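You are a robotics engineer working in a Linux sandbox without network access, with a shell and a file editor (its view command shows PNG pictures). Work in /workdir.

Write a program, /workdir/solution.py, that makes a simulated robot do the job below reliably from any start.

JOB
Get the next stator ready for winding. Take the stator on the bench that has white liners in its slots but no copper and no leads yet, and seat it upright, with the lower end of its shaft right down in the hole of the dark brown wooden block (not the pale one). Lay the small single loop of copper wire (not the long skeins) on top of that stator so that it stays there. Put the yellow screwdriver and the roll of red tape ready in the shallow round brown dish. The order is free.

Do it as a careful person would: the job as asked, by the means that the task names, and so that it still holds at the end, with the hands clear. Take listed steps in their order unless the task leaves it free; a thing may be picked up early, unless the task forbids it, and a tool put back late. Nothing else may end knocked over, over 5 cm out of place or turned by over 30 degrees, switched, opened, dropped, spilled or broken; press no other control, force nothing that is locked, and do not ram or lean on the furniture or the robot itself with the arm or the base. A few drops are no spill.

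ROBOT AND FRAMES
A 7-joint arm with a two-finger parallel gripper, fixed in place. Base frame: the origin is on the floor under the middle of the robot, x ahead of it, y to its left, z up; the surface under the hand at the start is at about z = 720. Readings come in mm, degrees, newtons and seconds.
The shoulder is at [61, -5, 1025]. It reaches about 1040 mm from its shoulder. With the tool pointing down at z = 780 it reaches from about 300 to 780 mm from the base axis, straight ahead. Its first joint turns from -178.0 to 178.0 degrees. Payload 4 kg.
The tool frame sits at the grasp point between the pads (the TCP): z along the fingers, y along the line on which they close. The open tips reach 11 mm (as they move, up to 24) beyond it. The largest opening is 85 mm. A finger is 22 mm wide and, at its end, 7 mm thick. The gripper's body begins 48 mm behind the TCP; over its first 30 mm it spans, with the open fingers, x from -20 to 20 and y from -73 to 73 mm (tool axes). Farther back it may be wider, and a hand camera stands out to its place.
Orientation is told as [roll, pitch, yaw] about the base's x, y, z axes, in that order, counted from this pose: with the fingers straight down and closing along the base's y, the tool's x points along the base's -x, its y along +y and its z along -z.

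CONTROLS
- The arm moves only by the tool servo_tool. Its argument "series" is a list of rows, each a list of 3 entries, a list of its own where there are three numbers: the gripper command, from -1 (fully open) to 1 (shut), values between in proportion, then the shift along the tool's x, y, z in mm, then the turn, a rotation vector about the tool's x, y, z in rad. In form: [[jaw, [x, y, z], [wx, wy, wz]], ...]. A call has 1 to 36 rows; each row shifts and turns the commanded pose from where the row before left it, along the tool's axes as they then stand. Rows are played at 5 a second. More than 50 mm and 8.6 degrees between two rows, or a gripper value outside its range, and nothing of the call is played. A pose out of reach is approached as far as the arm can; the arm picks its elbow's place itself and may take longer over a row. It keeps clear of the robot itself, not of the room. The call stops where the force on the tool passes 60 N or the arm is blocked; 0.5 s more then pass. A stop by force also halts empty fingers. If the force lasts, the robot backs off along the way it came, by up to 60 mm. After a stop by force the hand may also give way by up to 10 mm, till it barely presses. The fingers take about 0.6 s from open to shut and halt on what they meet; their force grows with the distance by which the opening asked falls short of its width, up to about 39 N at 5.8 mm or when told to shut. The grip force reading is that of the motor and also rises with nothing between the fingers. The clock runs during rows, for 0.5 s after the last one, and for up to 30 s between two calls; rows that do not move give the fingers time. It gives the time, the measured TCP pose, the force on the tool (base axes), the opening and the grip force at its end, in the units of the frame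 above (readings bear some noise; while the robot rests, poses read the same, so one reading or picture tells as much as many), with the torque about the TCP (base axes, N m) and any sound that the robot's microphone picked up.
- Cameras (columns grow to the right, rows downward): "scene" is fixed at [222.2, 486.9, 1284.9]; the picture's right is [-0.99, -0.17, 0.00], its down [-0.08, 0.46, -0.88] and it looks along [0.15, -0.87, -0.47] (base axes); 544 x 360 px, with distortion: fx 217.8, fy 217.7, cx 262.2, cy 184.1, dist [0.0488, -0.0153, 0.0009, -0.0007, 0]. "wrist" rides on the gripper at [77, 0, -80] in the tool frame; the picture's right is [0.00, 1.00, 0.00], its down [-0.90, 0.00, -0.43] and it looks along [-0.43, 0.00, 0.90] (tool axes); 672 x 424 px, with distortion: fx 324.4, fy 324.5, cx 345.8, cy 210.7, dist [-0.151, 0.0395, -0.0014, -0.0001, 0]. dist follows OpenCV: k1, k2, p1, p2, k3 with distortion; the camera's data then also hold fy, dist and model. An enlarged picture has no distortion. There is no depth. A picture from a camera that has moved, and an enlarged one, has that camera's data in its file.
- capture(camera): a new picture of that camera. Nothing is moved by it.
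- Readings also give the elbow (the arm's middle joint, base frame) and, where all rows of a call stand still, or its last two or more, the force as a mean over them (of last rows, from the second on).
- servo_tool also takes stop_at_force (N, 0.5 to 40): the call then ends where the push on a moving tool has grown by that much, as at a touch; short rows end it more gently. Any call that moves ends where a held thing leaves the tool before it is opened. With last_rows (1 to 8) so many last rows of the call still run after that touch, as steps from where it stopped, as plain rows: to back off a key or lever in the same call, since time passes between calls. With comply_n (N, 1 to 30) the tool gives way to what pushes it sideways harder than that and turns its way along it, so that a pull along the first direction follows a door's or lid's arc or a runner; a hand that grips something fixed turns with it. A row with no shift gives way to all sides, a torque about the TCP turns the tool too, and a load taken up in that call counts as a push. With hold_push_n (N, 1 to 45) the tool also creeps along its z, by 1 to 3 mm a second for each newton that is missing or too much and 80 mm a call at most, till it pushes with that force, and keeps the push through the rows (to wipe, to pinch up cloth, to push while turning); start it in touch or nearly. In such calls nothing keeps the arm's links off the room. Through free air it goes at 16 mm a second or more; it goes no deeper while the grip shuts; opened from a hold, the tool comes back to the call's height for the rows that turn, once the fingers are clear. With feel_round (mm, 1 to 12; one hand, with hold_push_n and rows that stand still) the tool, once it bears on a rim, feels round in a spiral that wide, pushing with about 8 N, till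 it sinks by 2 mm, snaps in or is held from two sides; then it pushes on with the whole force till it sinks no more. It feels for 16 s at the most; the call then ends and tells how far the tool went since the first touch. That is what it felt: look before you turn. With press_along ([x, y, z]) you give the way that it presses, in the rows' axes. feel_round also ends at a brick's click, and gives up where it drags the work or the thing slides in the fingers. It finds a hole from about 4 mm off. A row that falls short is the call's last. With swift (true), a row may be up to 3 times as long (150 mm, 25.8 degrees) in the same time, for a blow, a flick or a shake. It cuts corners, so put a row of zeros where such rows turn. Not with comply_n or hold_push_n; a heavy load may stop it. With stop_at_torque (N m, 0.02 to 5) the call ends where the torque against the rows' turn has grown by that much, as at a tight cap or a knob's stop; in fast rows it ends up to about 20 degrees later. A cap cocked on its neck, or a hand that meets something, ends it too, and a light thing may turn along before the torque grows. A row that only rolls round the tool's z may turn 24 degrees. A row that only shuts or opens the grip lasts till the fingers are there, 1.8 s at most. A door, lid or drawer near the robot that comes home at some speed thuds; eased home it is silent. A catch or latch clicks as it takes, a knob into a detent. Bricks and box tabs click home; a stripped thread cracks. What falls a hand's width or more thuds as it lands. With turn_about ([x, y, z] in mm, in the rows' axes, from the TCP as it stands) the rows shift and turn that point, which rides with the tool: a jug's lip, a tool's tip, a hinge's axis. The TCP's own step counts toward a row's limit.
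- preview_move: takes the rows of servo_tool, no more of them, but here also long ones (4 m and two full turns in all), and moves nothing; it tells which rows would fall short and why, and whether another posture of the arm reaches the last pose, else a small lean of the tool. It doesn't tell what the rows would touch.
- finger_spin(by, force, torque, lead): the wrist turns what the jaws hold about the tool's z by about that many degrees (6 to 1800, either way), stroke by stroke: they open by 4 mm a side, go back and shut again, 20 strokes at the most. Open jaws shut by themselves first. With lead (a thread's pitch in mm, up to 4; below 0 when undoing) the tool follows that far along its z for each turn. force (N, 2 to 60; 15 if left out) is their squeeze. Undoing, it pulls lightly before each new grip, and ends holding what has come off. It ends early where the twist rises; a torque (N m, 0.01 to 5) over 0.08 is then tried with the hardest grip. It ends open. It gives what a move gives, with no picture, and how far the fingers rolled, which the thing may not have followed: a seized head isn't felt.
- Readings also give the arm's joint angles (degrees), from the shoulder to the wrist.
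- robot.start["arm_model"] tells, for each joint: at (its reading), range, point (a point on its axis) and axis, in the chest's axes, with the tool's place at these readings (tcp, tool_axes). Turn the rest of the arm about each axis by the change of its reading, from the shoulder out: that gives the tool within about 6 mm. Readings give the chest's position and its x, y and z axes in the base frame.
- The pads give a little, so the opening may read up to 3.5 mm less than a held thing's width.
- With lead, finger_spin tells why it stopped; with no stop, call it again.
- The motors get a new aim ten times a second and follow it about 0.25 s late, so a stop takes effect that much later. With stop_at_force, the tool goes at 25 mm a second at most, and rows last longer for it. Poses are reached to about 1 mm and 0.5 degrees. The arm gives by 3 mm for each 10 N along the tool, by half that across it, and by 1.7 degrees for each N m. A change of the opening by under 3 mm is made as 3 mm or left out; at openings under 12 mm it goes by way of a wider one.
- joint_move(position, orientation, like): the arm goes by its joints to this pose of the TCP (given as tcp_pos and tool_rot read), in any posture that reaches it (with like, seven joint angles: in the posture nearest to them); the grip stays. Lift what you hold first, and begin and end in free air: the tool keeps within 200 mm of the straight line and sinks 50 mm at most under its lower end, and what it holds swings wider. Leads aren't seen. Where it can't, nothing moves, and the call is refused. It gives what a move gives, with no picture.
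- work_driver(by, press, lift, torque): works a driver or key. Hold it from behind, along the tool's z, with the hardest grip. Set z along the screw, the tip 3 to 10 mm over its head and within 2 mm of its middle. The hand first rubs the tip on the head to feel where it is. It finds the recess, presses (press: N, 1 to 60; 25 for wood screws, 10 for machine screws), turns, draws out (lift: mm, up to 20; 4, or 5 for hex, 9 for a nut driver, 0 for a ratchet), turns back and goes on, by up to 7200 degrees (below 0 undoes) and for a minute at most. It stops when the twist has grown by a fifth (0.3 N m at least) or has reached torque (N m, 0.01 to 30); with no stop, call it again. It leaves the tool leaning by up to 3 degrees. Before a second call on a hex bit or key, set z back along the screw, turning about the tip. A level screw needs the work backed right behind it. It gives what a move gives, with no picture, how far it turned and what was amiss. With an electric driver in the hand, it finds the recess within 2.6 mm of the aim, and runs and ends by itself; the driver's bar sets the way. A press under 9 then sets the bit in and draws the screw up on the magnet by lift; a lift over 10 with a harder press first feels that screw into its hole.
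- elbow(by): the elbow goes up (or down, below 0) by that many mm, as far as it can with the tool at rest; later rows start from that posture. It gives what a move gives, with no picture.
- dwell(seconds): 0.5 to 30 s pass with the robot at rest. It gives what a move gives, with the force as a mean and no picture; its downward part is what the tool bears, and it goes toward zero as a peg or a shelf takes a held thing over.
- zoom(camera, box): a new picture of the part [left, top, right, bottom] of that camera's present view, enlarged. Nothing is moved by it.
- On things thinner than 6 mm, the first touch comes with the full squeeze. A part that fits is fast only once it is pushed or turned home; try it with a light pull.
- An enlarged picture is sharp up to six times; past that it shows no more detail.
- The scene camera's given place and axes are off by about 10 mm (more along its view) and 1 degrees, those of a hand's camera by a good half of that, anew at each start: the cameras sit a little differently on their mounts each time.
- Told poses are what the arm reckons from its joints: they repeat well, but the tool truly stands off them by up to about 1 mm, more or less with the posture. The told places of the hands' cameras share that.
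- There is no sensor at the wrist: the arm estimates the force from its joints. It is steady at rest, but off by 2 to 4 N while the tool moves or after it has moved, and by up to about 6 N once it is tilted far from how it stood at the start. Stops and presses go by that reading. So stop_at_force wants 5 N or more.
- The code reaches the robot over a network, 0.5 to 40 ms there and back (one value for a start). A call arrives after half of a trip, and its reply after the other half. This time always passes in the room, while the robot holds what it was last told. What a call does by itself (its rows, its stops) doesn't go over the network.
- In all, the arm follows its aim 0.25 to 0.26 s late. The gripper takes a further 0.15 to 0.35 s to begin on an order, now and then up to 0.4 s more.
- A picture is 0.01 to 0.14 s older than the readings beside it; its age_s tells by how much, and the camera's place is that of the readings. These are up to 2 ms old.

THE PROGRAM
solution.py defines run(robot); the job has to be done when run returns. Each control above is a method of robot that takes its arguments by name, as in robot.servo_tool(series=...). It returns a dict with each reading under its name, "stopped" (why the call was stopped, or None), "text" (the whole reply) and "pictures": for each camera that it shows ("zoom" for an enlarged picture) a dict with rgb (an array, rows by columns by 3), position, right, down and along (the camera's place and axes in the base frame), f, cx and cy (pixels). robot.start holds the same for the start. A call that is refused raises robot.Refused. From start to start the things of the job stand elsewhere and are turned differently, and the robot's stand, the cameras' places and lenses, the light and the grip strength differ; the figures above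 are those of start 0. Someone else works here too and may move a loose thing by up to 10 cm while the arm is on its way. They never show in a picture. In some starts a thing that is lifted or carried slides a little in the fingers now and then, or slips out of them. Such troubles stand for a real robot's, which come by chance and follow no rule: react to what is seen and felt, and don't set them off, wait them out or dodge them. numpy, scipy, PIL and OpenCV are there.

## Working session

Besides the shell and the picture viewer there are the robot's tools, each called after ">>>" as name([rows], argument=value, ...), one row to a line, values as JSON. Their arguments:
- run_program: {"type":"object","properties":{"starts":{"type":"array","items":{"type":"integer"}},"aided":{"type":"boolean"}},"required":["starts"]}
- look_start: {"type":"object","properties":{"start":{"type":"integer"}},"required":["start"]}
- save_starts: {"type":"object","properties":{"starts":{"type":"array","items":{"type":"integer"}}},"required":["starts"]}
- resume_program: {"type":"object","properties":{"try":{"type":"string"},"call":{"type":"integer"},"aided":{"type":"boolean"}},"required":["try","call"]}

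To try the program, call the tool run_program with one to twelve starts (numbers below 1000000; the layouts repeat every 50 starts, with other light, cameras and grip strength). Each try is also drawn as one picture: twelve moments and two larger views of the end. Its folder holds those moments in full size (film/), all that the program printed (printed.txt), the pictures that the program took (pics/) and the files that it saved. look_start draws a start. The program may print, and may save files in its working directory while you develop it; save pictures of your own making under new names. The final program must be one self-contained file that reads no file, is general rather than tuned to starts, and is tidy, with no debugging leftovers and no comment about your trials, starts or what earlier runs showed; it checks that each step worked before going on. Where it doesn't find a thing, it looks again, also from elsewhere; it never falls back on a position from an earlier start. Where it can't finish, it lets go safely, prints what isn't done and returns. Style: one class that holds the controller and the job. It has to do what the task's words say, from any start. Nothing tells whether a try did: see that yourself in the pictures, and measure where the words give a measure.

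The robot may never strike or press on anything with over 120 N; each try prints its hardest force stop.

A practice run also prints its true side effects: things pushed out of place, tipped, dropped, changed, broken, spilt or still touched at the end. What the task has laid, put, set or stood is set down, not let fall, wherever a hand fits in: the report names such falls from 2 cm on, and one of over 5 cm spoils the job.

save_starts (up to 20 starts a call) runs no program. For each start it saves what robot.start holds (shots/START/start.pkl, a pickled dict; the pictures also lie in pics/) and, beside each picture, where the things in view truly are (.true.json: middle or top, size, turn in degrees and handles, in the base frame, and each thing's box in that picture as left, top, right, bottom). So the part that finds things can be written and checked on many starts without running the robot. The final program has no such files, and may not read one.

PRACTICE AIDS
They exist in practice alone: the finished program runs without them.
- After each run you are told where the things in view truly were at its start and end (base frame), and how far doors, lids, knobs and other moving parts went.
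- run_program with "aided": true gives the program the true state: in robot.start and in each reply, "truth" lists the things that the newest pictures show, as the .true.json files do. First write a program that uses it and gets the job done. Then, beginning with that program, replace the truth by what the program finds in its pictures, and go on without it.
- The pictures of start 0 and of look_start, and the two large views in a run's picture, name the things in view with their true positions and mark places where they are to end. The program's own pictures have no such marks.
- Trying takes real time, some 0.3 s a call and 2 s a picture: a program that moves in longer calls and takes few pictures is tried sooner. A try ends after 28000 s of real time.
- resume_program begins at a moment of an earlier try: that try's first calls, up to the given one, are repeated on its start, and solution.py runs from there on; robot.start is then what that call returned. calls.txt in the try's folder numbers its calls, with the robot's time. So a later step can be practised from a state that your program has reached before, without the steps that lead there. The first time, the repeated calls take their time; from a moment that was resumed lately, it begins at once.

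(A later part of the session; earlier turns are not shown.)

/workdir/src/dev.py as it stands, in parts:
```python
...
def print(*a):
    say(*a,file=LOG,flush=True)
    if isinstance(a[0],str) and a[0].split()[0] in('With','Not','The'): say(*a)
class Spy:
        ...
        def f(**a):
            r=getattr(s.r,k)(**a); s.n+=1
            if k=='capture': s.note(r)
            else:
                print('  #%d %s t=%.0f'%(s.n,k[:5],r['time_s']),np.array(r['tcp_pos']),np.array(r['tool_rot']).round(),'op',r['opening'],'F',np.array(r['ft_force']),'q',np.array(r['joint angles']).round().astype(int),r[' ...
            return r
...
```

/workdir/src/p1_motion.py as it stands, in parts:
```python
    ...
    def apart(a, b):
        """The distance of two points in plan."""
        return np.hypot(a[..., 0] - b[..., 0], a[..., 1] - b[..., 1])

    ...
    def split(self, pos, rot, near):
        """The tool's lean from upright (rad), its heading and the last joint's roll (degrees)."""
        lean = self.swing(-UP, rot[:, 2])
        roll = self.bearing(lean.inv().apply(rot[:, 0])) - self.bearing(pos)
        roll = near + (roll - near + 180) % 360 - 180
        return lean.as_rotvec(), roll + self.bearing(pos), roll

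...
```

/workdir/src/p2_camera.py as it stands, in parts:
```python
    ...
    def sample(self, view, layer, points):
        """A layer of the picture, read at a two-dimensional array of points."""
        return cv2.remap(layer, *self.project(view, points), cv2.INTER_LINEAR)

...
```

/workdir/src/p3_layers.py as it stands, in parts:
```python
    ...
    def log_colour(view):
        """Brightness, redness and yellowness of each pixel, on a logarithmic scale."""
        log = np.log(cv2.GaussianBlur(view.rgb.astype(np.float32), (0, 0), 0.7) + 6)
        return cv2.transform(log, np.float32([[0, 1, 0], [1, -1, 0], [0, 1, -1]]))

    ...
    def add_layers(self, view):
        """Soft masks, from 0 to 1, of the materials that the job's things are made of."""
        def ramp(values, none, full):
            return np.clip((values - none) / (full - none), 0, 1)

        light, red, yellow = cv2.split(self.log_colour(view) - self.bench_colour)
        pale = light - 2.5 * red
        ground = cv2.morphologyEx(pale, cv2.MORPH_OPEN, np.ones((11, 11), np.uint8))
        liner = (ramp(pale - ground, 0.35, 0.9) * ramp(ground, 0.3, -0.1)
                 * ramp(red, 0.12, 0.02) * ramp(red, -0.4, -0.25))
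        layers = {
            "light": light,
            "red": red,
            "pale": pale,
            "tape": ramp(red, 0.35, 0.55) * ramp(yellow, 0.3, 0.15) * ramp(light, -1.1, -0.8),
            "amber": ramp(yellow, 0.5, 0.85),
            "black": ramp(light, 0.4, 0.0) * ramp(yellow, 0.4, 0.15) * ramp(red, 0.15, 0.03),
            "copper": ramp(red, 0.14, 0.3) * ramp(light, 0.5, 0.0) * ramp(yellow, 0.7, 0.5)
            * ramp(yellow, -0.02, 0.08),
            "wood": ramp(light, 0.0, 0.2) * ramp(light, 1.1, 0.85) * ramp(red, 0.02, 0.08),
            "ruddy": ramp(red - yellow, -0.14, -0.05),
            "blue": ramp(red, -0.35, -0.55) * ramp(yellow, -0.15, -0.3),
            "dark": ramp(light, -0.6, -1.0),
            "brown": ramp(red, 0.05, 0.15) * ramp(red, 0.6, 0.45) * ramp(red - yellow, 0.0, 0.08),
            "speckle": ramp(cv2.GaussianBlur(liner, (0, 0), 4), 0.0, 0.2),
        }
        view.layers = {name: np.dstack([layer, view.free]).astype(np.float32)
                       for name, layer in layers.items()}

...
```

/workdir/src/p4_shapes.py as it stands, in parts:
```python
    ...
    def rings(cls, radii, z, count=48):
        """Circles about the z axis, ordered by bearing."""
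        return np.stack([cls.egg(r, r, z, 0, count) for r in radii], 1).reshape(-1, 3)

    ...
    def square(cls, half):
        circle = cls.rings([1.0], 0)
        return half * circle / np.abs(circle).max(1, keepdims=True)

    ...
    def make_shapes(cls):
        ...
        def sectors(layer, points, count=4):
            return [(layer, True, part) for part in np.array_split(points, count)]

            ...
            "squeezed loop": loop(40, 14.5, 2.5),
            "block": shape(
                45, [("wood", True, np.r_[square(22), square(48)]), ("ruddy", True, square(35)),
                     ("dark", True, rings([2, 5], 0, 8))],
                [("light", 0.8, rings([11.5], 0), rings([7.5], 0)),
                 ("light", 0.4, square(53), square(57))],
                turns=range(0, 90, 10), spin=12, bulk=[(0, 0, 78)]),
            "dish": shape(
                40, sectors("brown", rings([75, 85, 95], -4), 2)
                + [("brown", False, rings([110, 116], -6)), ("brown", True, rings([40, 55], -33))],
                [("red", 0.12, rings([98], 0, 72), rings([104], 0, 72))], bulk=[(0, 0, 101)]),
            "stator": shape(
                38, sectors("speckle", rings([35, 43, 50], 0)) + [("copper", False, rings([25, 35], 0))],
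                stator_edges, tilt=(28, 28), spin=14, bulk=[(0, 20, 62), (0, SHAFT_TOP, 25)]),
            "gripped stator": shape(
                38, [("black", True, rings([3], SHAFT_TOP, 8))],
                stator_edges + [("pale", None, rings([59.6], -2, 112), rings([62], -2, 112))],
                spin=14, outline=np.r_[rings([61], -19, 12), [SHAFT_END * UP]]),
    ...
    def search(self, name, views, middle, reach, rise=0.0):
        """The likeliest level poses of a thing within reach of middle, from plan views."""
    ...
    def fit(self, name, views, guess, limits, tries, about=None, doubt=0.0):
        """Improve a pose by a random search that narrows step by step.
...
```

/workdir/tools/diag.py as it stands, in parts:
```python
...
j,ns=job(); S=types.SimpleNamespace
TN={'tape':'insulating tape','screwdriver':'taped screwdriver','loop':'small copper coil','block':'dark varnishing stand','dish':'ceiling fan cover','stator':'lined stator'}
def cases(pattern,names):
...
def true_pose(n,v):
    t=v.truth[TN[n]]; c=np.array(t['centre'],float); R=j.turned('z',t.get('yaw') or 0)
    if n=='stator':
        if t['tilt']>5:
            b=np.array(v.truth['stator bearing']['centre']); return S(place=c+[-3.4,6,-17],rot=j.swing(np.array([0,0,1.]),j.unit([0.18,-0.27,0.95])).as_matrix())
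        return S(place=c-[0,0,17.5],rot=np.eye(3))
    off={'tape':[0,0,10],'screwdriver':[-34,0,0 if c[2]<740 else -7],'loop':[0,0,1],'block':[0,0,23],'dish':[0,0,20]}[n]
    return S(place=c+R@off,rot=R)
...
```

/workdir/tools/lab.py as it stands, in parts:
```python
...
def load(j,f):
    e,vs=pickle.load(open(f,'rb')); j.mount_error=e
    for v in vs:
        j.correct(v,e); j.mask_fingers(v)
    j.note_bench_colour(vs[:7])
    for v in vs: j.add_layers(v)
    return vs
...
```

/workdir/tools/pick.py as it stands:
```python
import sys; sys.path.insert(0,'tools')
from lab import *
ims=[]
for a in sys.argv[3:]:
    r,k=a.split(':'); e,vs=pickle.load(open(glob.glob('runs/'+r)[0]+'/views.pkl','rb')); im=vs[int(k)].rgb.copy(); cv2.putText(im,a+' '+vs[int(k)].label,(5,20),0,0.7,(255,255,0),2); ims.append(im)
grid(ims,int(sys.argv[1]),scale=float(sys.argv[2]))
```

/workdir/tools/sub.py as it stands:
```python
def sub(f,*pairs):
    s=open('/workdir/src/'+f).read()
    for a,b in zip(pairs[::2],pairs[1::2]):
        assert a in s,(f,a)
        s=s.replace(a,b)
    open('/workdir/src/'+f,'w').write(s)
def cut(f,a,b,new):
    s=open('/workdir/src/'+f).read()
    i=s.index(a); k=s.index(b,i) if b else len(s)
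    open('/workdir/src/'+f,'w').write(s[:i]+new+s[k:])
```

```bash
cd /workdir && cat tools/diag.py; cat /tmp/t.py; cat tools/lab.py; cat tools/sm; ls runs
```

```text
import sys,re; sys.path.insert(0,'/workdir/tools')
from lab import *
np.set_printoptions(precision=2,suppress=True,linewidth=170)
j,ns=job(); S=types.SimpleNamespace
TN={'tape':'insulating tape','screwdriver':'taped screwdriver','loop':'small copper coil','block':'dark varnishing stand','dish':'ceiling fan cover','stator':'lined stator'}
def cases(pattern,names):
    for r in sorted(glob.glob('/workdir/runs/'+pattern+'*')):
        pairs=[]; k=None; started=False
        for l in open(r+'/log.txt'):
            if l.startswith('CAL'): started=True
            m=re.search(r'LOOK (\d+)',l)
            if m: k=int(m[1])
            if l.startswith('NOTE') and started and l.split()[1] in names: pairs.append((k,l.split()[1]))
        if not pairs: continue
        vs=load(j,r+'/views.pkl')
        for k,n in pairs:
            v=vs[k]
            if TN[n] in v.truth: yield r.split('/')[-1],k,n,v
def true_pose(n,v):
    t=v.truth[TN[n]]; c=np.array(t['centre'],float); R=j.turned('z',t.get('yaw') or 0)
    if n=='stator':
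        if t['tilt']>5:
            b=np.array(v.truth['stator bearing']['centre']); return S(place=c+[-3.4,6,-17],rot=j.swing(np.array([0,0,1.]),j.unit([0.18,-0.27,0.95])).as_matrix())
        return S(place=c-[0,0,17.5],rot=np.eye(3))
    off={'tape':[0,0,10],'screwdriver':[-34,0,0 if c[2]<740 else -7],'loop':[0,0,1],'block':[0,0,23],'dish':[0,0,20]}[n]
    return S(place=c+R@off,rot=R)
def shares(n,v,f):
    out=[]
    for layer,shows,p in j.shapes[n].patches:
        a=j.sample(v,v.layers[layer],(f.place+p@f.rot.T)[None])[0]; s=(a[:,0]*a[:,1]).sum()/(a[:,1].sum()+.15*len(a)); out.append('%s%s%.2f'%(layer[:3],'+' if shows else '-',s if shows else 1-s))
    return ' '.join(out)
if __name__=='__main__':
    P={}
    for r,k,n,v in cases(sys.argv[1],sys.argv[2].split(',')):
        g=true_pose(n,v); sh=j.shapes[n]; j.held=None
        lim=np.r_[5,5,5*(n not in('dish','block')),np.array(sh.tilt)*0.7,0,max(sh.spin,180*(n=='loop'))]
        f=j.fit(n,[v],g,lim,2000); P.setdefault(n,[]).append((f.patches,f.edges))
        if f.patches<float(sys.argv[3]) or f.edges<float(sys.argv[4]): print(r[1:],k,v.label[:5],v.held and v.held.name,n,'p%.2f e%.2f'%(f.patches,f.edges),shares(n,v,f))
    for n,a in P.items(): print(n,len(a),'p',np.percentile(np.array(a)[:,0],[0,5,25,50]),'e',np.percentile(np.array(a)[:,1],[0,5,25,50]))
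import sys; sys.path.insert(0,'tools')
from lab import *
np.set_printoptions(precision=1,suppress=True,linewidth=170)
j,ns=job(); M=ns['BENCH_MIDDLE']
TN={'tape':'insulating tape','screwdriver':'taped screwdriver','loop':'small copper coil','block':'dark varnishing stand','dish':'ceiling fan cover','stator':'lined stator'}
close={'tape':13,'screwdriver':10,'loop':9,'block':11,'dish':12,'stator':7}
for s in (1,3,5,6,9,13):
    vs=load(j,'runs/010_start%s/views.pkl'%s); T=vs[-1].truth
    for n in ('spool','wound stator'):
        print(s,n.replace(' ','_'),[(g.place,round(float(g.patches),2)) for g in j.search(n,vs[:7],M,500)])
    for n in TN:
        c=np.array(T[TN[n]]['centre']); out='%d %-11s'%(s,n)
        for V,m,r in ((vs[:7],M,500),([vs[close[n]]],c,130)):
            free=n=='stator'
            for g in j.search(n,V,m,r):
                f=j.fit(n,V,g,[8,8,3*free],j.shapes[n].play*[free,free,1],3000 if free else 400)
                out+=' %s p%.2f e%.2f'%((f.place-c)[:2],f.patches,f.edges)
            out+=' ||'
        print(out)
import sys,pickle,glob,time,types
import numpy as np,cv2
def job(parts=None):
    src=''.join(open(f).read() for f in sorted(glob.glob('/workdir/src/p[0-9]*.py')))
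    ns={'__name__':'sol'}; exec(compile(src,'sol.py','exec'),ns)
    C=ns['WindingPrep']; st=pickle.load(open('/workdir/shots/0/start.pkl','rb'))
    return C(types.SimpleNamespace(start=st)),ns
def load(j,f):
    e,vs=pickle.load(open(f,'rb')); j.mount_error=e
    for v in vs:
        j.correct(v,e); j.mask_fingers(v)
    j.note_bench_colour(vs[:7])
    for v in vs: j.add_layers(v)
    return vs
def grid(ims,cols,out='/workdir/view/a.png',scale=1):
    ims=[np.dstack([i]*3) if i.ndim==2 else i for i in ims]
    ims=[np.clip(i*255,0,255).astype(np.uint8) if i.dtype!=np.uint8 else i for i in ims]
    h=max(i.shape[0] for i in ims);w=max(i.shape[1] for i in ims); rows=-(-len(ims)//cols)
    M=np.zeros((rows*h,cols*w,3),np.uint8)
    for k,i in enumerate(ims): M[k//cols*h:k//cols*h+i.shape[0],k%cols*w:k%cols*w+i.shape[1]]=i
    cv2.imwrite(out,cv2.resize(M[...,::-1],None,fx=scale,fy=scale,interpolation=cv2.INTER_AREA if scale<1 else cv2.INTER_CUBIC))
#!/bin/sh
# short summary of runs
for d in /workdir/runs/$1*; do echo "== $(basename $d)"; /workdir/tools/lg $(basename $d) | grep -a "^With\|^Not\|^The\|False\|LOWER\|HOLD\|CONFIRM loop\|left the\|blocked\|passed\|Trace" | sed 's/ q \[[^]]*\]//; s/^HOLD \([a-z]*\) \[[^]]*\]/H \1/; s/CONFIRM/C/; s/LOWER/L/; s/moved/m/; s/turned/t/' | cut -c1-110 | tr '\n' ';'; echo; done
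002_start1
004_start0
005_start0
006_start0
007_start0
008_start0
009_start0
010_start1
010_start13
010_start3
010_start5
010_start6
010_start9
011_start1
012_start1
013_start1
014_start0
014_start2
014_start3
014_start4
014_start5
014_start6
015_start10
015_start11
015_start12
015_start13
015_start6
015_start7
015_start8
015_start9
```

```bash
cd /workdir && time python3 tools/diag.py '01[345]' block,dish,stator,screwdriver,tape,loop 0.6 0.35 | cut -c1-150
```

```text
13_start1 12 overl None screwdriver p0.00 e0.00 amb+0.00 bla+0.00 amb+0.00 amb-1.00 amb-1.00
13_start1 24 hover loop stator p0.48 e0.52 spe+0.32 spe+0.58 spe+0.48 spe+0.34 cop-0.83
13_start1 26 hover loop stator p0.52 e0.52 spe+0.35 spe+0.64 spe+0.54 spe+0.35 cop-0.84
14_start0 8 overl None tape p0.00 e0.00 tap+0.00 tap+0.00 tap+0.00 tap+0.00 tap-1.00 tap-1.00
14_start0 11 hover tape dish p0.53 e0.63 bro+0.66 bro+0.60 bro-0.90 bro+0.22
14_start0 14 hover screwdriver dish p0.56 e0.62 bro+0.48 bro+0.60 bro-1.00 bro+0.34
14_start2 8 hover tape dish p0.57 e0.72 bro+0.73 bro+0.65 bro-0.99 bro+0.23
14_start3 8 hover tape dish p0.56 e0.73 bro+0.47 bro+0.78 bro-0.92 bro+0.29
14_start3 12 overl None screwdriver p0.59 e0.43 amb+0.27 bla+0.64 amb+0.43 amb-1.00 amb-1.00
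14_start3 17 hover stator block p0.14 e0.19 woo+0.01 rud+0.71 dar+0.33
14_start3 18 find_ stator block p0.00 e0.06 woo+0.00 rud+0.00 dar+0.00
14_start3 19 find_ stator block p0.00 e0.02 woo+0.00 rud+0.62 dar+0.00
14_start3 20 find_ stator block p0.00 e0.29 woo+0.00 rud+0.74 dar+0.58
14_start4 8 hover tape dish p0.54 e0.70 bro+0.54 bro+0.77 bro-0.89 bro+0.23
14_start4 17 overl None stator p0.56 e0.51 spe+0.69 spe+0.24 spe+0.49 spe+0.69 cop-1.00
14_start4 20 hover loop stator p0.54 e0.55 spe+0.51 spe+0.24 spe+0.55 spe+0.74 cop-0.96
14_start5 8 hover tape dish p0.58 e0.76 bro+0.66 bro+0.79 bro-0.97 bro+0.23
14_start5 20 hover loop stator p0.57 e0.54 spe+0.59 spe+0.31 spe+0.52 spe+0.64 cop-0.99
14_start6 8 hover tape dish p0.57 e0.77 bro+0.73 bro+0.78 bro-0.99 bro+0.19
14_start6 11 hover screwdriver dish p0.59 e0.71 bro+0.63 bro+0.49 bro-1.00 bro+0.39
14_start6 15 hover stator block p0.55 e0.60 woo+0.22 rud+0.87 dar+0.87
14_start6 17 hover stator block p0.00 e0.05 woo+0.00 rud+0.64 dar+0.00
14_start6 18 find_ stator block p0.00 e0.00 woo+0.00 rud+0.00 dar+0.00
14_start6 19 find_ stator block p0.00 e0.03 woo+0.00 rud+0.00 dar+0.00
14_start6 20 find_ stator block p0.15 e0.14 woo+0.02 rud+0.54 dar+0.27
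14_start6 24 hover stator block p0.59 e0.62 woo+0.27 rud+0.87 dar+0.87
14_start6 26 hover stator block p0.20 e0.50 woo+0.01 rud+0.82 dar+0.87
14_start6 27 find_ stator block p0.00 e0.08 woo+0.00 rud+0.21 dar+0.00
14_start6 28 find_ stator block p0.16 e0.53 woo+0.01 rud+0.80 dar+0.87
14_start6 29 find_ stator block p0.01 e0.12 woo+0.00 rud+0.65 dar+0.03
14_start6 33 hover stator block p0.55 e0.61 woo+0.22 rud+0.87 dar+0.87
14_start6 38 hover loop stator p0.48 e0.49 spe+0.47 spe+0.19 spe+0.45 spe+0.67 cop-0.98
14_start6 40 hover loop stator p0.56 e0.49 spe+0.55 spe+0.27 spe+0.58 spe+0.68 cop-0.98
15_start10 11 hover screwdriver dish p0.55 e0.63 bro+0.48 bro+0.53 bro-1.00 bro+0.35
15_start10 15 hover stator block p0.40 e0.60 woo+0.09 rud+0.87 dar+0.87
15_start10 16 find_ stator block p0.45 e0.57 woo+0.12 rud+0.85 dar+0.87
15_start10 17 find_ stator block p0.52 e0.68 woo+0.18 rud+0.87 dar+0.87
15_start10 18 hover stator block p0.41 e0.60 woo+0.09 rud+0.87 dar+0.87
15_start10 19 find_ stator block p0.47 e0.58 woo+0.14 rud+0.87 dar+0.87
15_start10 20 find_ stator block p0.53 e0.68 woo+0.19 rud+0.87 dar+0.87
15_start10 21 hover stator block p0.41 e0.60 woo+0.09 rud+0.87 dar+0.87
15_start10 22 find_ stator block p0.48 e0.57 woo+0.15 rud+0.87 dar+0.87
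15_start10 23 find_ stator block p0.52 e0.68 woo+0.18 rud+0.87 dar+0.87
15_start10 24 hover stator block p0.42 e0.60 woo+0.10 rud+0.87 dar+0.87
15_start10 25 find_ stator block p0.48 e0.58 woo+0.15 rud+0.87 dar+0.87
15_start10 26 find_ stator block p0.52 e0.68 woo+0.19 rud+0.87 dar+0.87
15_start10 27 hover stator block p0.41 e0.60 woo+0.09 rud+0.87 dar+0.87
15_start10 28 find_ stator block p0.48 e0.58 woo+0.14 rud+0.87 dar+0.87
15_start10 29 find_ stator block p0.53 e0.68 woo+0.20 rud+0.87 dar+0.87
15_start10 33 hover stator block p0.42 e0.60 woo+0.10 rud+0.87 dar+0.87
15_start10 34 find_ stator block p0.50 e0.58 woo+0.17 rud+0.87 dar+0.87
15_start10 35 hover stator block p0.49 e0.62 woo+0.16 rud+0.87 dar+0.87
15_start10 36 find_ stator block p0.56 e0.61 woo+0.23 rud+0.87 dar+0.87
15_start10 37 hover stator block p0.51 e0.63 woo+0.17 rud+0.87 dar+0.87
15_start10 42 hover loop stator p0.60 e0.49 spe+0.56 spe+0.41 spe+0.61 spe+0.60 cop-0.91
15_start11 8 hover tape dish p0.50 e0.78 bro+0.70 bro+0.79 bro-0.97 bro+0.11
15_start11 9 find_ tape dish p0.50 e0.51 bro+0.61 bro+0.26 bro-0.96 bro+0.40
15_start11 11 hover tape dish p0.55 e0.78 bro+0.65 bro+0.78 bro-0.97 bro+0.19
15_start11 14 hover screwdriver dish p0.60 e0.67 bro+0.67 bro+0.49 bro-1.00 bro+0.38
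15_start12 8 hover tape dish p0.46 e0.77 bro+0.69 bro+0.80 bro-0.99 bro+0.08
15_start12 9 find_ tape dish p0.50 e0.49 bro+0.67 bro+0.25 bro-0.95 bro+0.41
15_start12 14 hover screwdriver dish p0.59 e0.65 bro+0.62 bro+0.51 bro-1.00 bro+0.37
15_start13 11 overl None screwdriver p0.00 e0.00 amb+0.00 bla+0.00 amb+0.00 amb-1.00 amb-1.00
15_start13 17 hover screwdriver dish p0.60 e0.73 bro+0.51 bro+0.75 bro-0.99 bro+0.33
15_start13 18 overl None screwdriver p0.58 e0.51 amb+0.19 bla+0.68 amb+0.52 amb-1.00 amb-1.00
15_start13 21 hover stator block p0.47 e0.59 woo+0.14 rud+0.87 dar+0.87
15_start13 22 find_ stator block p0.48 e0.55 woo+0.15 rud+0.86 dar+0.87
15_start13 23 find_ stator block p0.55 e0.67 woo+0.22 rud+0.87 dar+0.87
15_start13 24 hover stator block p0.54 e0.60 woo+0.21 rud+0.87 dar+0.87
15_start13 29 hover loop stator p0.41 e0.50 spe+0.35 spe+0.17 spe+0.31 spe+0.67 cop-0.97
15_start13 31 hover loop stator p0.48 e0.50 spe+0.41 spe+0.21 spe+0.47 spe+0.66 cop-0.94
15_start13 33 hover loop stator p0.50 e0.51 spe+0.42 spe+0.25 spe+0.47 spe+0.68 cop-0.96
15_start6 12 overl None screwdriver p0.53 e0.44 amb+0.16 bla+0.50 amb+0.51 amb-1.00 amb-1.00
15_start6 13 overl None screwdriver p0.77 e0.22 amb+0.75 bla+0.60 amb+0.60 amb-1.00 amb-1.00
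15_start6 16 hover stator block p0.55 e0.61 woo+0.22 rud+0.87 dar+0.87
15_start6 21 hover loop stator p0.44 e0.50 spe+0.37 spe+0.19 spe+0.33 spe+0.76 cop-0.96
15_start6 23 hover loop stator p0.57 e0.47 spe+0.49 spe+0.32 spe+0.57 spe+0.75 cop-0.92
15_start7 8 hover tape dish p0.57 e0.76 bro+0.69 bro+0.77 bro-0.98 bro+0.20
15_start7 11 hover screwdriver dish p0.55 e0.64 bro+0.69 bro+0.39 bro-0.99 bro+0.35
15_start8 12 overl None screwdriver p0.65 e0.33 amb+0.38 bla+0.65 amb+0.45 amb-1.00 amb-1.00
tape 42 p [0.   0.89 0.91 0.91] e [0.   0.75 0.78 0.8 ]
dish 87 p [0.46 0.53 0.62 0.68] e [0.49 0.57 0.66 0.73]
screwdriver 48 p [0.   0.55 0.72 0.78] e [0.   0.26 0.51 0.58]
stator 113 p [0.41 0.51 0.71 0.78] e [0.44 0.45 0.49 0.52]
block 52 p [0.   0.   0.41 0.5 ] e [0.   0.04 0.56 0.6 ]
loop 15 p [0.86 0.87 0.89 0.89] e [0.66 0.66 0.67 0.68]
real	1m16.166s
user	1m13.450s
sys	0m5.310s
```

```bash
cd /workdir && cat > /tmp/w.py <<'E'
import sys; sys.path.insert(0,'/workdir/tools')
from diag import *
for r,k,n,v in cases('01[345]',['block']):
    g=true_pose(n,v)
    if v.label[:5] not in('hover','overl'): continue
    pts=g.place+np.r_[j.square(22),j.square(48)]@g.rot.T
    c=j.sample(v,j.log_colour(v)-j.bench_colour,pts[None])[0]; fr=j.sample(v,v.free,pts[None])[0]>0.9
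    if fr.sum()>20: print(r[1:],k,v.label[:5],fr.sum(),np.percentile(c[fr],[15,50,85],axis=0).T.reshape(-1))
E
python3 /tmp/w.py; python3 tools/pick.py 2 0.8 015_start10:15 014_start6:26 015_start13:29 015_start6:12
```

```text
13_start1 19 hover 96 [ 0.26  0.31  0.38  0.03  0.06  0.1  -0.01  0.03  0.07]
14_start0 18 hover 96 [0.17 0.23 0.27 0.06 0.1  0.14 0.04 0.07 0.11]
14_start2 15 hover 96 [0.16 0.21 0.25 0.05 0.09 0.12 0.03 0.06 0.1 ]
14_start3 15 hover 96 [0.4  0.45 0.54 0.01 0.04 0.07 0.   0.03 0.06]
14_start3 17 hover 35 [ 0.67  0.71  0.75 -0.06 -0.03 -0.01 -0.06 -0.04 -0.02]
14_start3 24 hover 96 [0.43 0.48 0.57 0.01 0.04 0.07 0.   0.03 0.07]
14_start4 15 hover 96 [ 0.31  0.36  0.42  0.01  0.04  0.08 -0.02  0.01  0.06]
14_start5 15 hover 96 [0.4  0.45 0.52 0.04 0.07 0.1  0.05 0.07 0.12]
14_start6 15 hover 96 [ 0.54  0.59  0.66 -0.    0.03  0.06  0.    0.03  0.06]
14_start6 24 hover 96 [0.62 0.67 0.75 0.   0.03 0.06 0.01 0.04 0.07]
14_start6 26 hover 78 [ 0.8   0.88  0.95 -0.04 -0.02  0.02 -0.04 -0.02  0.  ]
14_start6 33 hover 96 [ 0.59  0.64  0.71 -0.    0.03  0.06  0.    0.03  0.07]
15_start10 15 hover 96 [ 0.47  0.52  0.59 -0.02  0.    0.03 -0.04 -0.01  0.03]
15_start10 18 hover 96 [ 0.53  0.6   0.66 -0.03  0.01  0.03 -0.04 -0.01  0.03]
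15_start10 21 hover 96 [ 0.48  0.53  0.6  -0.02  0.01  0.03 -0.04 -0.01  0.03]
15_start10 24 hover 96 [ 0.52  0.58  0.64 -0.02  0.01  0.04 -0.04 -0.01  0.03]
15_start10 27 hover 96 [ 0.53  0.59  0.66 -0.02  0.01  0.04 -0.04 -0.01  0.03]
15_start10 33 hover 96 [ 0.56  0.61  0.68 -0.03  0.01  0.03 -0.04 -0.01  0.03]
15_start10 35 hover 96 [ 0.57  0.63  0.69 -0.01  0.02  0.04 -0.03  0.01  0.04]
15_start10 37 hover 96 [ 0.4   0.46  0.53 -0.01  0.02  0.05 -0.02  0.01  0.05]
15_start11 18 hover 96 [0.41 0.46 0.54 0.01 0.04 0.08 0.01 0.04 0.08]
15_start12 18 hover 96 [0.31 0.36 0.42 0.03 0.06 0.09 0.03 0.06 0.1 ]
15_start13 21 hover 96 [ 0.56  0.62  0.69 -0.01  0.01  0.04 -0.02  0.    0.04]
15_start13 24 hover 96 [ 0.49  0.54  0.62 -0.    0.02  0.06 -0.02  0.01  0.05]
15_start6 16 hover 96 [ 0.61  0.67  0.75 -0.    0.03  0.06 -0.    0.03  0.07]
15_start7 15 hover 96 [ 0.23  0.29  0.36  0.01  0.05  0.08 -0.03 -0.    0.04]
15_start8 15 hover 96 [ 0.38  0.41  0.49  0.01  0.04  0.08 -0.01  0.02  0.04]
15_start9 16 hover 96 [0.06 0.11 0.17 0.07 0.1  0.13 0.05 0.08 0.12]
```

View /workdir/view/a.png

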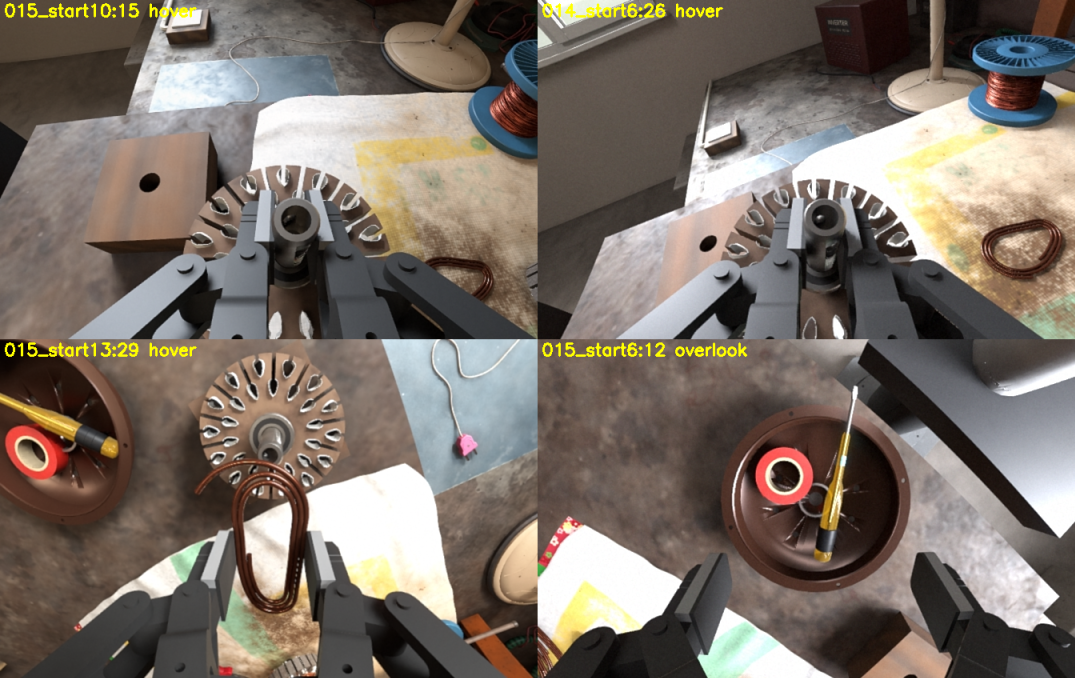

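```bash
cd /workdir && python3 - <<'E'
import sys; sys.path.insert(0,'/workdir/tools')
from sub import *
sub('p3_layers.py','ramp(light, 1.1, 0.85) * ramp(red, 0.02, 0.08)','ramp(light, 1.1, 0.85) * ramp(red, -0.06, 0.04)',
 'ramp(ground, 0.3, -0.1)','ramp(ground, 0.6, 0.1)')
sub('p4_shapes.py','''sectors("brown", rings([75, 85, 95], -4), 2)
                + [("brown", False, rings([110, 116], -6)), ("brown", True, rings([40, 55], -33))],''','''sectors("brown", rings([75, 85, 95], -4), 2) + [("brown", False, rings([110, 116], -6))],''')
E
cat > tools/fp.py <<'E'
# false positives: every candidate of every finder, in survey views and single views
import sys; sys.path.insert(0,'/workdir/tools')
from diag import *
M=ns['BENCH_MIDDLE']; names=sys.argv[2].split(','); P={}
def cands(n,V,m,r,rise=0):
    sh=j.shapes[n]; free=rise>0 or n=='stator'; lim=np.r_[12,12,free*np.r_[5,sh.tilt,0],sh.spin]
    F=[j.fit(n,V,g,lim,3000 if n=='stator' else 400) for g in j.search(n,V,m,r,rise)]
    return [j.fit(n,V,f,lim/4,300) for f in F]
for r in sorted(glob.glob('/workdir/runs/'+sys.argv[1]+'*')):
    vs=load(j,r+'/views.pkl'); T={}
    for v in vs[:7]: T.update(v.truth)
    for n in names:
        if TN[n] not in T: continue
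        c=true_pose(n,S(truth=T)).place
        for tag,V in [('all',vs[:7])]+[(str(k),[vs[k]]) for k in map(int,sys.argv[3:])]:
            F=cands(n,V,M,500); good=[f for f in F if j.apart(f.place,c)<15]
            bad=[f for f in F if j.apart(f.place,c)>=15 and f.patches>0.35 and f.edges>0.2]
            if tag=='all': P.setdefault(n,[]).append(max([(f.edges,f.patches) for f in good],default=(0,0)))
            if bad or (tag=='all' and not good): print(r[-11:],n,tag,'good',['p%.2f e%.2f'%(f.patches,f.edges) for f in good][:1],'bad',[(f.place[:2].round(),'p%.2f e%.2f'%(f.patches,f.edges)) for f in bad])
    for n in ('spool','wound stator'):
        if 'stator' in names: print('   ',n,[(g.place[:2].round(),round(float(g.patches),2)) for g in j.search(n,vs[:7],M,500)][:2])
for n,a in P.items(): print(n,len(a),'e',np.percentile(np.array(a)[:,0],[0,5,25,50]),'p',np.percentile(np.array(a)[:,1],[0,5,25,50]))
E
(python3 tools/fp.py '01[45]' block,dish 2 3 4 > /tmp/a.txt &) ; time python3 tools/fp.py '01[45]' stator 5 | sed 's/array//g' | cut -c1-170; sed 's/array//g' /tmp/a.txt | cut -c1-170
```

```text
    spool [(([888., 150.]), 0.84), (([862., 148.]), 0.7)]
    wound stator [(([815., -72.]), 0.67), (([1075., -320.]), 0.52)]
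    spool [(([888., 150.]), 0.83), (([862., 148.]), 0.69)]
    wound stator [(([818., -72.]), 0.68), (([1088., -325.]), 0.54)]
    spool [(([888., 155.]), 0.86), (([862., 150.]), 0.71)]
    wound stator [(([818., -75.]), 0.67), (([1022., -275.]), 0.51)]
    spool [(([885., 200.]), 0.86), (([860., 200.]), 0.7)]
    wound stator [(([818., -30.]), 0.65), (([798., -15.]), 0.5)]
    spool [(([885., 152.]), 0.87), (([860., 148.]), 0.7)]
    wound stator [(([818., -75.]), 0.67), (([1078., -315.]), 0.54)]
    spool [(([885., 250.]), 0.88), (([905., 265.]), 0.68)]
    wound stator [(([818.,  25.]), 0.65), (([892., 185.]), 0.56)]
    spool [(([888., 150.]), 0.87), (([862., 148.]), 0.7)]
    wound stator [(([818., -72.]), 0.66), (([902.,  30.]), 0.56)]
    spool [(([885., 202.]), 0.87), (([865., 188.]), 0.69)]
    wound stator [(([815., -25.]), 0.69), (([1080.,   95.]), 0.53)]
015_start12 stator 5 good ['p0.87 e0.51'] bad [(([1055., -241.]), 'p0.78 e0.21')]
    spool [(([888., 152.]), 0.85), (([862., 150.]), 0.71)]
    wound stator [(([818., -72.]), 0.69), (([792., -68.]), 0.53)]
    spool [(([888., 202.]), 0.86), (([862., 200.]), 0.67)]
    wound stator [(([818., -28.]), 0.66), (([900.,  82.]), 0.54)]
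    spool [(([885., 250.]), 0.88), (([900., 270.]), 0.68)]
    wound stator [(([818.,  25.]), 0.64), (([895., 188.]), 0.55)]
    spool [(([885., 150.]), 0.86), (([860., 145.]), 0.7)]
    wound stator [(([818., -78.]), 0.67), (([1072.,   62.]), 0.5)]
    spool [(([888., 198.]), 0.87), (([862., 192.]), 0.7)]
    wound stator [(([818., -25.]), 0.64), (([792., -22.]), 0.51)]
    spool [(([885., 152.]), 0.85), (([860., 145.]), 0.69)]
    wound stator [(([818., -70.]), 0.65), (([1098., -328.]), 0.52)]
stator 14 e [0.36 0.38 0.41 0.45] p [0.92 0.92 0.93 0.93]
real	4m1.312s
user	2m9.733s
sys	0m39.621s
```

```bash
cd /workdir && sleep 20; sed 's/array//g' /tmp/a.txt | cut -c1-170; pgrep -af fp.py
```

```text
(no output)
```

```bash
cd /workdir && sed -i 's/^import numpy as np,cv2$/import os; os.environ["OPENBLAS_NUM_THREADS"]="1"\nimport numpy as np,cv2; cv2.setNumThreads(1)/' tools/lab.py; time python3 tools/fp.py '01[45]' block,dish 2 3 4 | sed 's/array//g' | cut -c1-170
```

```text
/014_start0 block all good ['p0.87 e0.73'] bad [(([ 373., -566.]), 'p0.56 e0.23')]
/014_start0 block 2 good [] bad [(([ 373., -567.]), 'p0.56 e0.22'), (([ 743., -236.]), 'p0.51 e0.29'), (([ 742., -278.]), 'p0.54 e0.26')]
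/014_start0 block 3 good ['p0.83 e0.68'] bad [(([494.,  73.]), 'p0.56 e0.25'), (([342., -50.]), 'p0.54 e0.20')]
/014_start0 block 4 good [] bad [(([1087.,  -17.]), 'p0.50 e0.22'), (([1116., -170.]), 'p0.48 e0.20')]
/014_start0 dish 2 good [] bad [(([ 414., -116.]), 'p0.56 e0.48'), (([ 427., -122.]), 'p0.58 e0.40'), (([ 828., -393.]), 'p0.49 e0.39')]
/014_start0 dish 3 good ['p0.70 e0.49'] bad [(([ 416., -107.]), 'p0.70 e0.28'), (([ 406., -119.]), 'p0.64 e0.35')]
/014_start2 block all good ['p0.75 e0.76'] bad [(([1110.,  -19.]), 'p0.52 e0.21')]
/014_start2 block 2 good [] bad [(([ 743., -235.]), 'p0.55 e0.29')]
/014_start2 block 3 good ['p0.62 e0.71'] bad [(([ 383., -368.]), 'p0.60 e0.24'), (([332., -65.]), 'p0.51 e0.20')]
/014_start2 block 4 good [] bad [(([ 397., -369.]), 'p0.68 e0.29'), (([ 431., -347.]), 'p0.54 e0.29'), (([1109.,  -19.]), 'p0.52 e0.21')]
/014_start2 dish all good ['p0.80 e0.58'] bad [(([ 385., -118.]), 'p0.73 e0.31')]
/014_start2 dish 2 good ['p0.54 e0.57'] bad [(([ 407., -148.]), 'p0.58 e0.29'), (([ 828., -391.]), 'p0.53 e0.32')]
/014_start2 dish 4 good ['p0.73 e0.57'] bad [(([ 229., -131.]), 'p0.60 e0.23')]
/014_start3 block all good ['p0.94 e0.77'] bad [(([495.,  77.]), 'p0.57 e0.22')]
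/014_start3 block 2 good [] bad [(([ 744., -238.]), 'p0.56 e0.25'), (([ 730., -242.]), 'p0.52 e0.27')]
/014_start3 block 3 good ['p0.86 e0.68'] bad [(([494.,  66.]), 'p0.58 e0.23'), (([495.,  55.]), 'p0.58 e0.22')]
/014_start3 dish 2 good ['p0.60 e0.47'] bad [(([ 229., -122.]), 'p0.53 e0.29')]
/014_start3 dish 4 good ['p0.81 e0.68'] bad [(([ 354., -177.]), 'p0.68 e0.34')]
/014_start4 block 2 good [] bad [(([ 722., -201.]), 'p0.57 e0.23'), (([ 741., -193.]), 'p0.55 e0.33')]
/014_start4 block 3 good ['p0.83 e0.66'] bad [(([490., 113.]), 'p0.61 e0.23'), (([491., 101.]), 'p0.58 e0.24')]
/014_start4 block 4 good [] bad [(([1115., -132.]), 'p0.53 e0.23')]
/014_start4 dish all good ['p0.85 e0.58'] bad [(([ 374., -307.]), 'p0.77 e0.33')]
/014_start4 dish 2 good ['p0.69 e0.71'] bad [(([ 825., -341.]), 'p0.50 e0.35')]
/014_start4 dish 3 good ['p0.81 e0.66'] bad [(([ 383., -307.]), 'p0.78 e0.24')]
/014_start4 dish 4 good ['p0.74 e0.61'] bad [(([ 360., -292.]), 'p0.78 e0.40'), (([ 345., -298.]), 'p0.72 e0.21')]
/014_start5 block 2 good [] bad [(([ 734., -239.]), 'p0.54 e0.29'), (([ 744., -235.]), 'p0.54 e0.23')]
/014_start5 block 3 good ['p0.87 e0.68'] bad [(([493.,  71.]), 'p0.61 e0.22'), (([493.,  60.]), 'p0.61 e0.22')]
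/014_start5 block 4 good [] bad [(([1097., -226.]), 'p0.50 e0.23'), (([1091., -223.]), 'p0.46 e0.24')]
/014_start5 dish 2 good [] bad [(([ 376., -157.]), 'p0.48 e0.31'), (([ 895., -352.]), 'p0.50 e0.26')]
/014_start6 block 2 good [] bad [(([ 399., -505.]), 'p0.53 e0.20'), (([ 744., -144.]), 'p0.50 e0.33'), (([ 711., -161.]), 'p0.50 e0.21')]
/014_start6 block 4 good [] bad [(([ 455., -461.]), 'p0.63 e0.31'), (([ 419., -471.]), 'p0.53 e0.30'), (([1004.,  -72.]), 'p0.51 e0.24')]
/014_start6 dish 2 good [] bad [(([ 829., -303.]), 'p0.42 e0.30'), (([ 867., -279.]), 'p0.35 e0.21')]
/014_start6 dish 3 good ['p0.76 e0.72'] bad [(([329., -45.]), 'p0.67 e0.33')]
/014_start6 dish 4 good [] bad [(([ 850., -268.]), 'p0.44 e0.24')]
015_start10 block all good ['p0.88 e0.72'] bad [(([1099.,  -17.]), 'p0.53 e0.22')]
015_start10 block 2 good [] bad [(([ 730., -241.]), 'p0.50 e0.29')]
015_start10 block 3 good ['p0.83 e0.69'] bad [(([493.,  73.]), 'p0.57 e0.23'), (([494.,  58.]), 'p0.57 e0.21')]
015_start10 block 4 good [] bad [(([1083.,  -15.]), 'p0.49 e0.25'), (([ 317., -190.]), 'p0.47 e0.23')]
015_start10 dish all good ['p0.79 e0.66'] bad [(([ 370., -197.]), 'p0.70 e0.37')]
015_start10 dish 2 good ['p0.58 e0.58'] bad [(([ 377., -159.]), 'p0.57 e0.28'), (([ 246., -137.]), 'p0.54 e0.25')]
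015_start10 dish 3 good ['p0.77 e0.59'] bad [(([ 339., -206.]), 'p0.63 e0.26')]
015_start10 dish 4 good ['p0.77 e0.62'] bad [(([ 344., -201.]), 'p0.68 e0.31')]
015_start11 block all good ['p0.95 e0.75'] bad [(([494., 113.]), 'p0.63 e0.20'), (([494., 133.]), 'p0.56 e0.21')]
015_start11 block 2 good [] bad [(([701., -18.]), 'p0.52 e0.21'), (([ 745., -190.]), 'p0.50 e0.34'), (([ 368., -166.]), 'p0.46 e0.38')]
015_start11 block 3 good ['p0.86 e0.66'] bad [(([494., 105.]), 'p0.59 e0.24')]
015_start11 block 4 good [] bad [(([1080.,   17.]), 'p0.46 e0.27'), (([ 301., -148.]), 'p0.47 e0.31')]
015_start11 dish 3 good ['p0.70 e0.52'] bad [(([ 297., -236.]), 'p0.72 e0.25')]
015_start12 block all good ['p0.94 e0.74'] bad [(([494.,  76.]), 'p0.64 e0.22')]
015_start12 block 2 good [] bad [(([ 327., -393.]), 'p0.57 e0.23')]
015_start12 block 3 good ['p0.87 e0.70'] bad [(([494.,  72.]), 'p0.59 e0.22'), (([494.,  50.]), 'p0.61 e0.23')]
015_start12 block 4 good [] bad [(([1117., -171.]), 'p0.53 e0.21')]
015_start12 dish 2 good ['p0.61 e0.46'] bad [(([ 320., -205.]), 'p0.64 e0.35')]
015_start13 block 2 good [] bad [(([ 257., -302.]), 'p0.64 e0.23'), (([ 742., -191.]), 'p0.55 e0.29'), (([ 730., -194.]), 'p0.51 e0.25')]
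015_start13 block 4 good [] bad [(([1102., -193.]), 'p0.57 e0.24'), (([1080., -184.]), 'p0.54 e0.26'), (([ 997., -285.]), 'p0.53 e0.23')]
015_start13 dish 2 good [] bad [(([ 824., -338.]), 'p0.46 e0.34'), (([ 867., -330.]), 'p0.43 e0.34'), (([ 866., -331.]), 'p0.43 e0.33')]
/015_start6 block 2 good [] bad [(([ 743., -143.]), 'p0.51 e0.33')]
/015_start6 block 4 good [] bad [(([ 456., -462.]), 'p0.62 e0.31'), (([ 421., -471.]), 'p0.55 e0.35'), (([1003.,  -71.]), 'p0.50 e0.22')]
/015_start6 dish 2 good [] bad [(([ 826., -293.]), 'p0.41 e0.29')]
/015_start6 dish 4 good [] bad [(([ 850., -269.]), 'p0.45 e0.24')]
/015_start7 block 2 good [] bad [(([ 729., -244.]), 'p0.56 e0.26'), (([ 742., -239.]), 'p0.57 e0.29')]
/015_start7 block 3 good ['p0.86 e0.69'] bad [(([493.,  76.]), 'p0.62 e0.24')]
/015_start7 block 4 good [] bad [(([ 790., -218.]), 'p0.44 e0.23')]
/015_start7 dish all good ['p0.80 e0.61'] bad [(([ 305., -237.]), 'p0.68 e0.38')]
/015_start7 dish 2 good ['p0.70 e0.64'] bad [(([ 207., -184.]), 'p0.53 e0.21')]
/015_start8 block 2 good [] bad [(([ 745., -193.]), 'p0.54 e0.36'), (([ 733., -198.]), 'p0.54 e0.21')]
/015_start8 block 3 good ['p0.86 e0.68'] bad [(([494., 116.]), 'p0.62 e0.27'), (([494., 104.]), 'p0.60 e0.26')]
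/015_start8 block 4 good [] bad [(([ 474., -369.]), 'p0.52 e0.29'), (([1003., -108.]), 'p0.51 e0.20'), (([1059., -130.]), 'p0.51 e0.21')]
/015_start8 dish 2 good [] bad [(([280., -77.]), 'p0.45 e0.24'), (([ 828., -342.]), 'p0.49 e0.36')]
/015_start8 dish 3 good ['p0.74 e0.49'] bad [(([282., -95.]), 'p0.74 e0.28')]
/015_start8 dish 4 good ['p0.64 e0.63'] bad [(([ 285., -109.]), 'p0.59 e0.29'), (([ 213., -136.]), 'p0.47 e0.22')]
/015_start9 block 2 good [] bad [(([ 732., -239.]), 'p0.53 e0.21')]
/015_start9 block 3 good ['p0.70 e0.71'] bad [(([ 315., -340.]), 'p0.59 e0.24'), (([ 346., -332.]), 'p0.60 e0.22')]
/015_start9 block 4 good [] bad [(([1086.,  -15.]), 'p0.50 e0.26')]
/015_start9 dish 2 good ['p0.79 e0.74'] bad [(([ 305., -286.]), 'p0.64 e0.42')]
block 14 e [0.65 0.65 0.72 0.73] p [0.75 0.76 0.87 0.9 ]
dish 14 e [0.36 0.38 0.5  0.56] p [0.74 0.74 0.75 0.79]
real	1m47.766s
user	1m44.626s
sys	0m2.:00s
```

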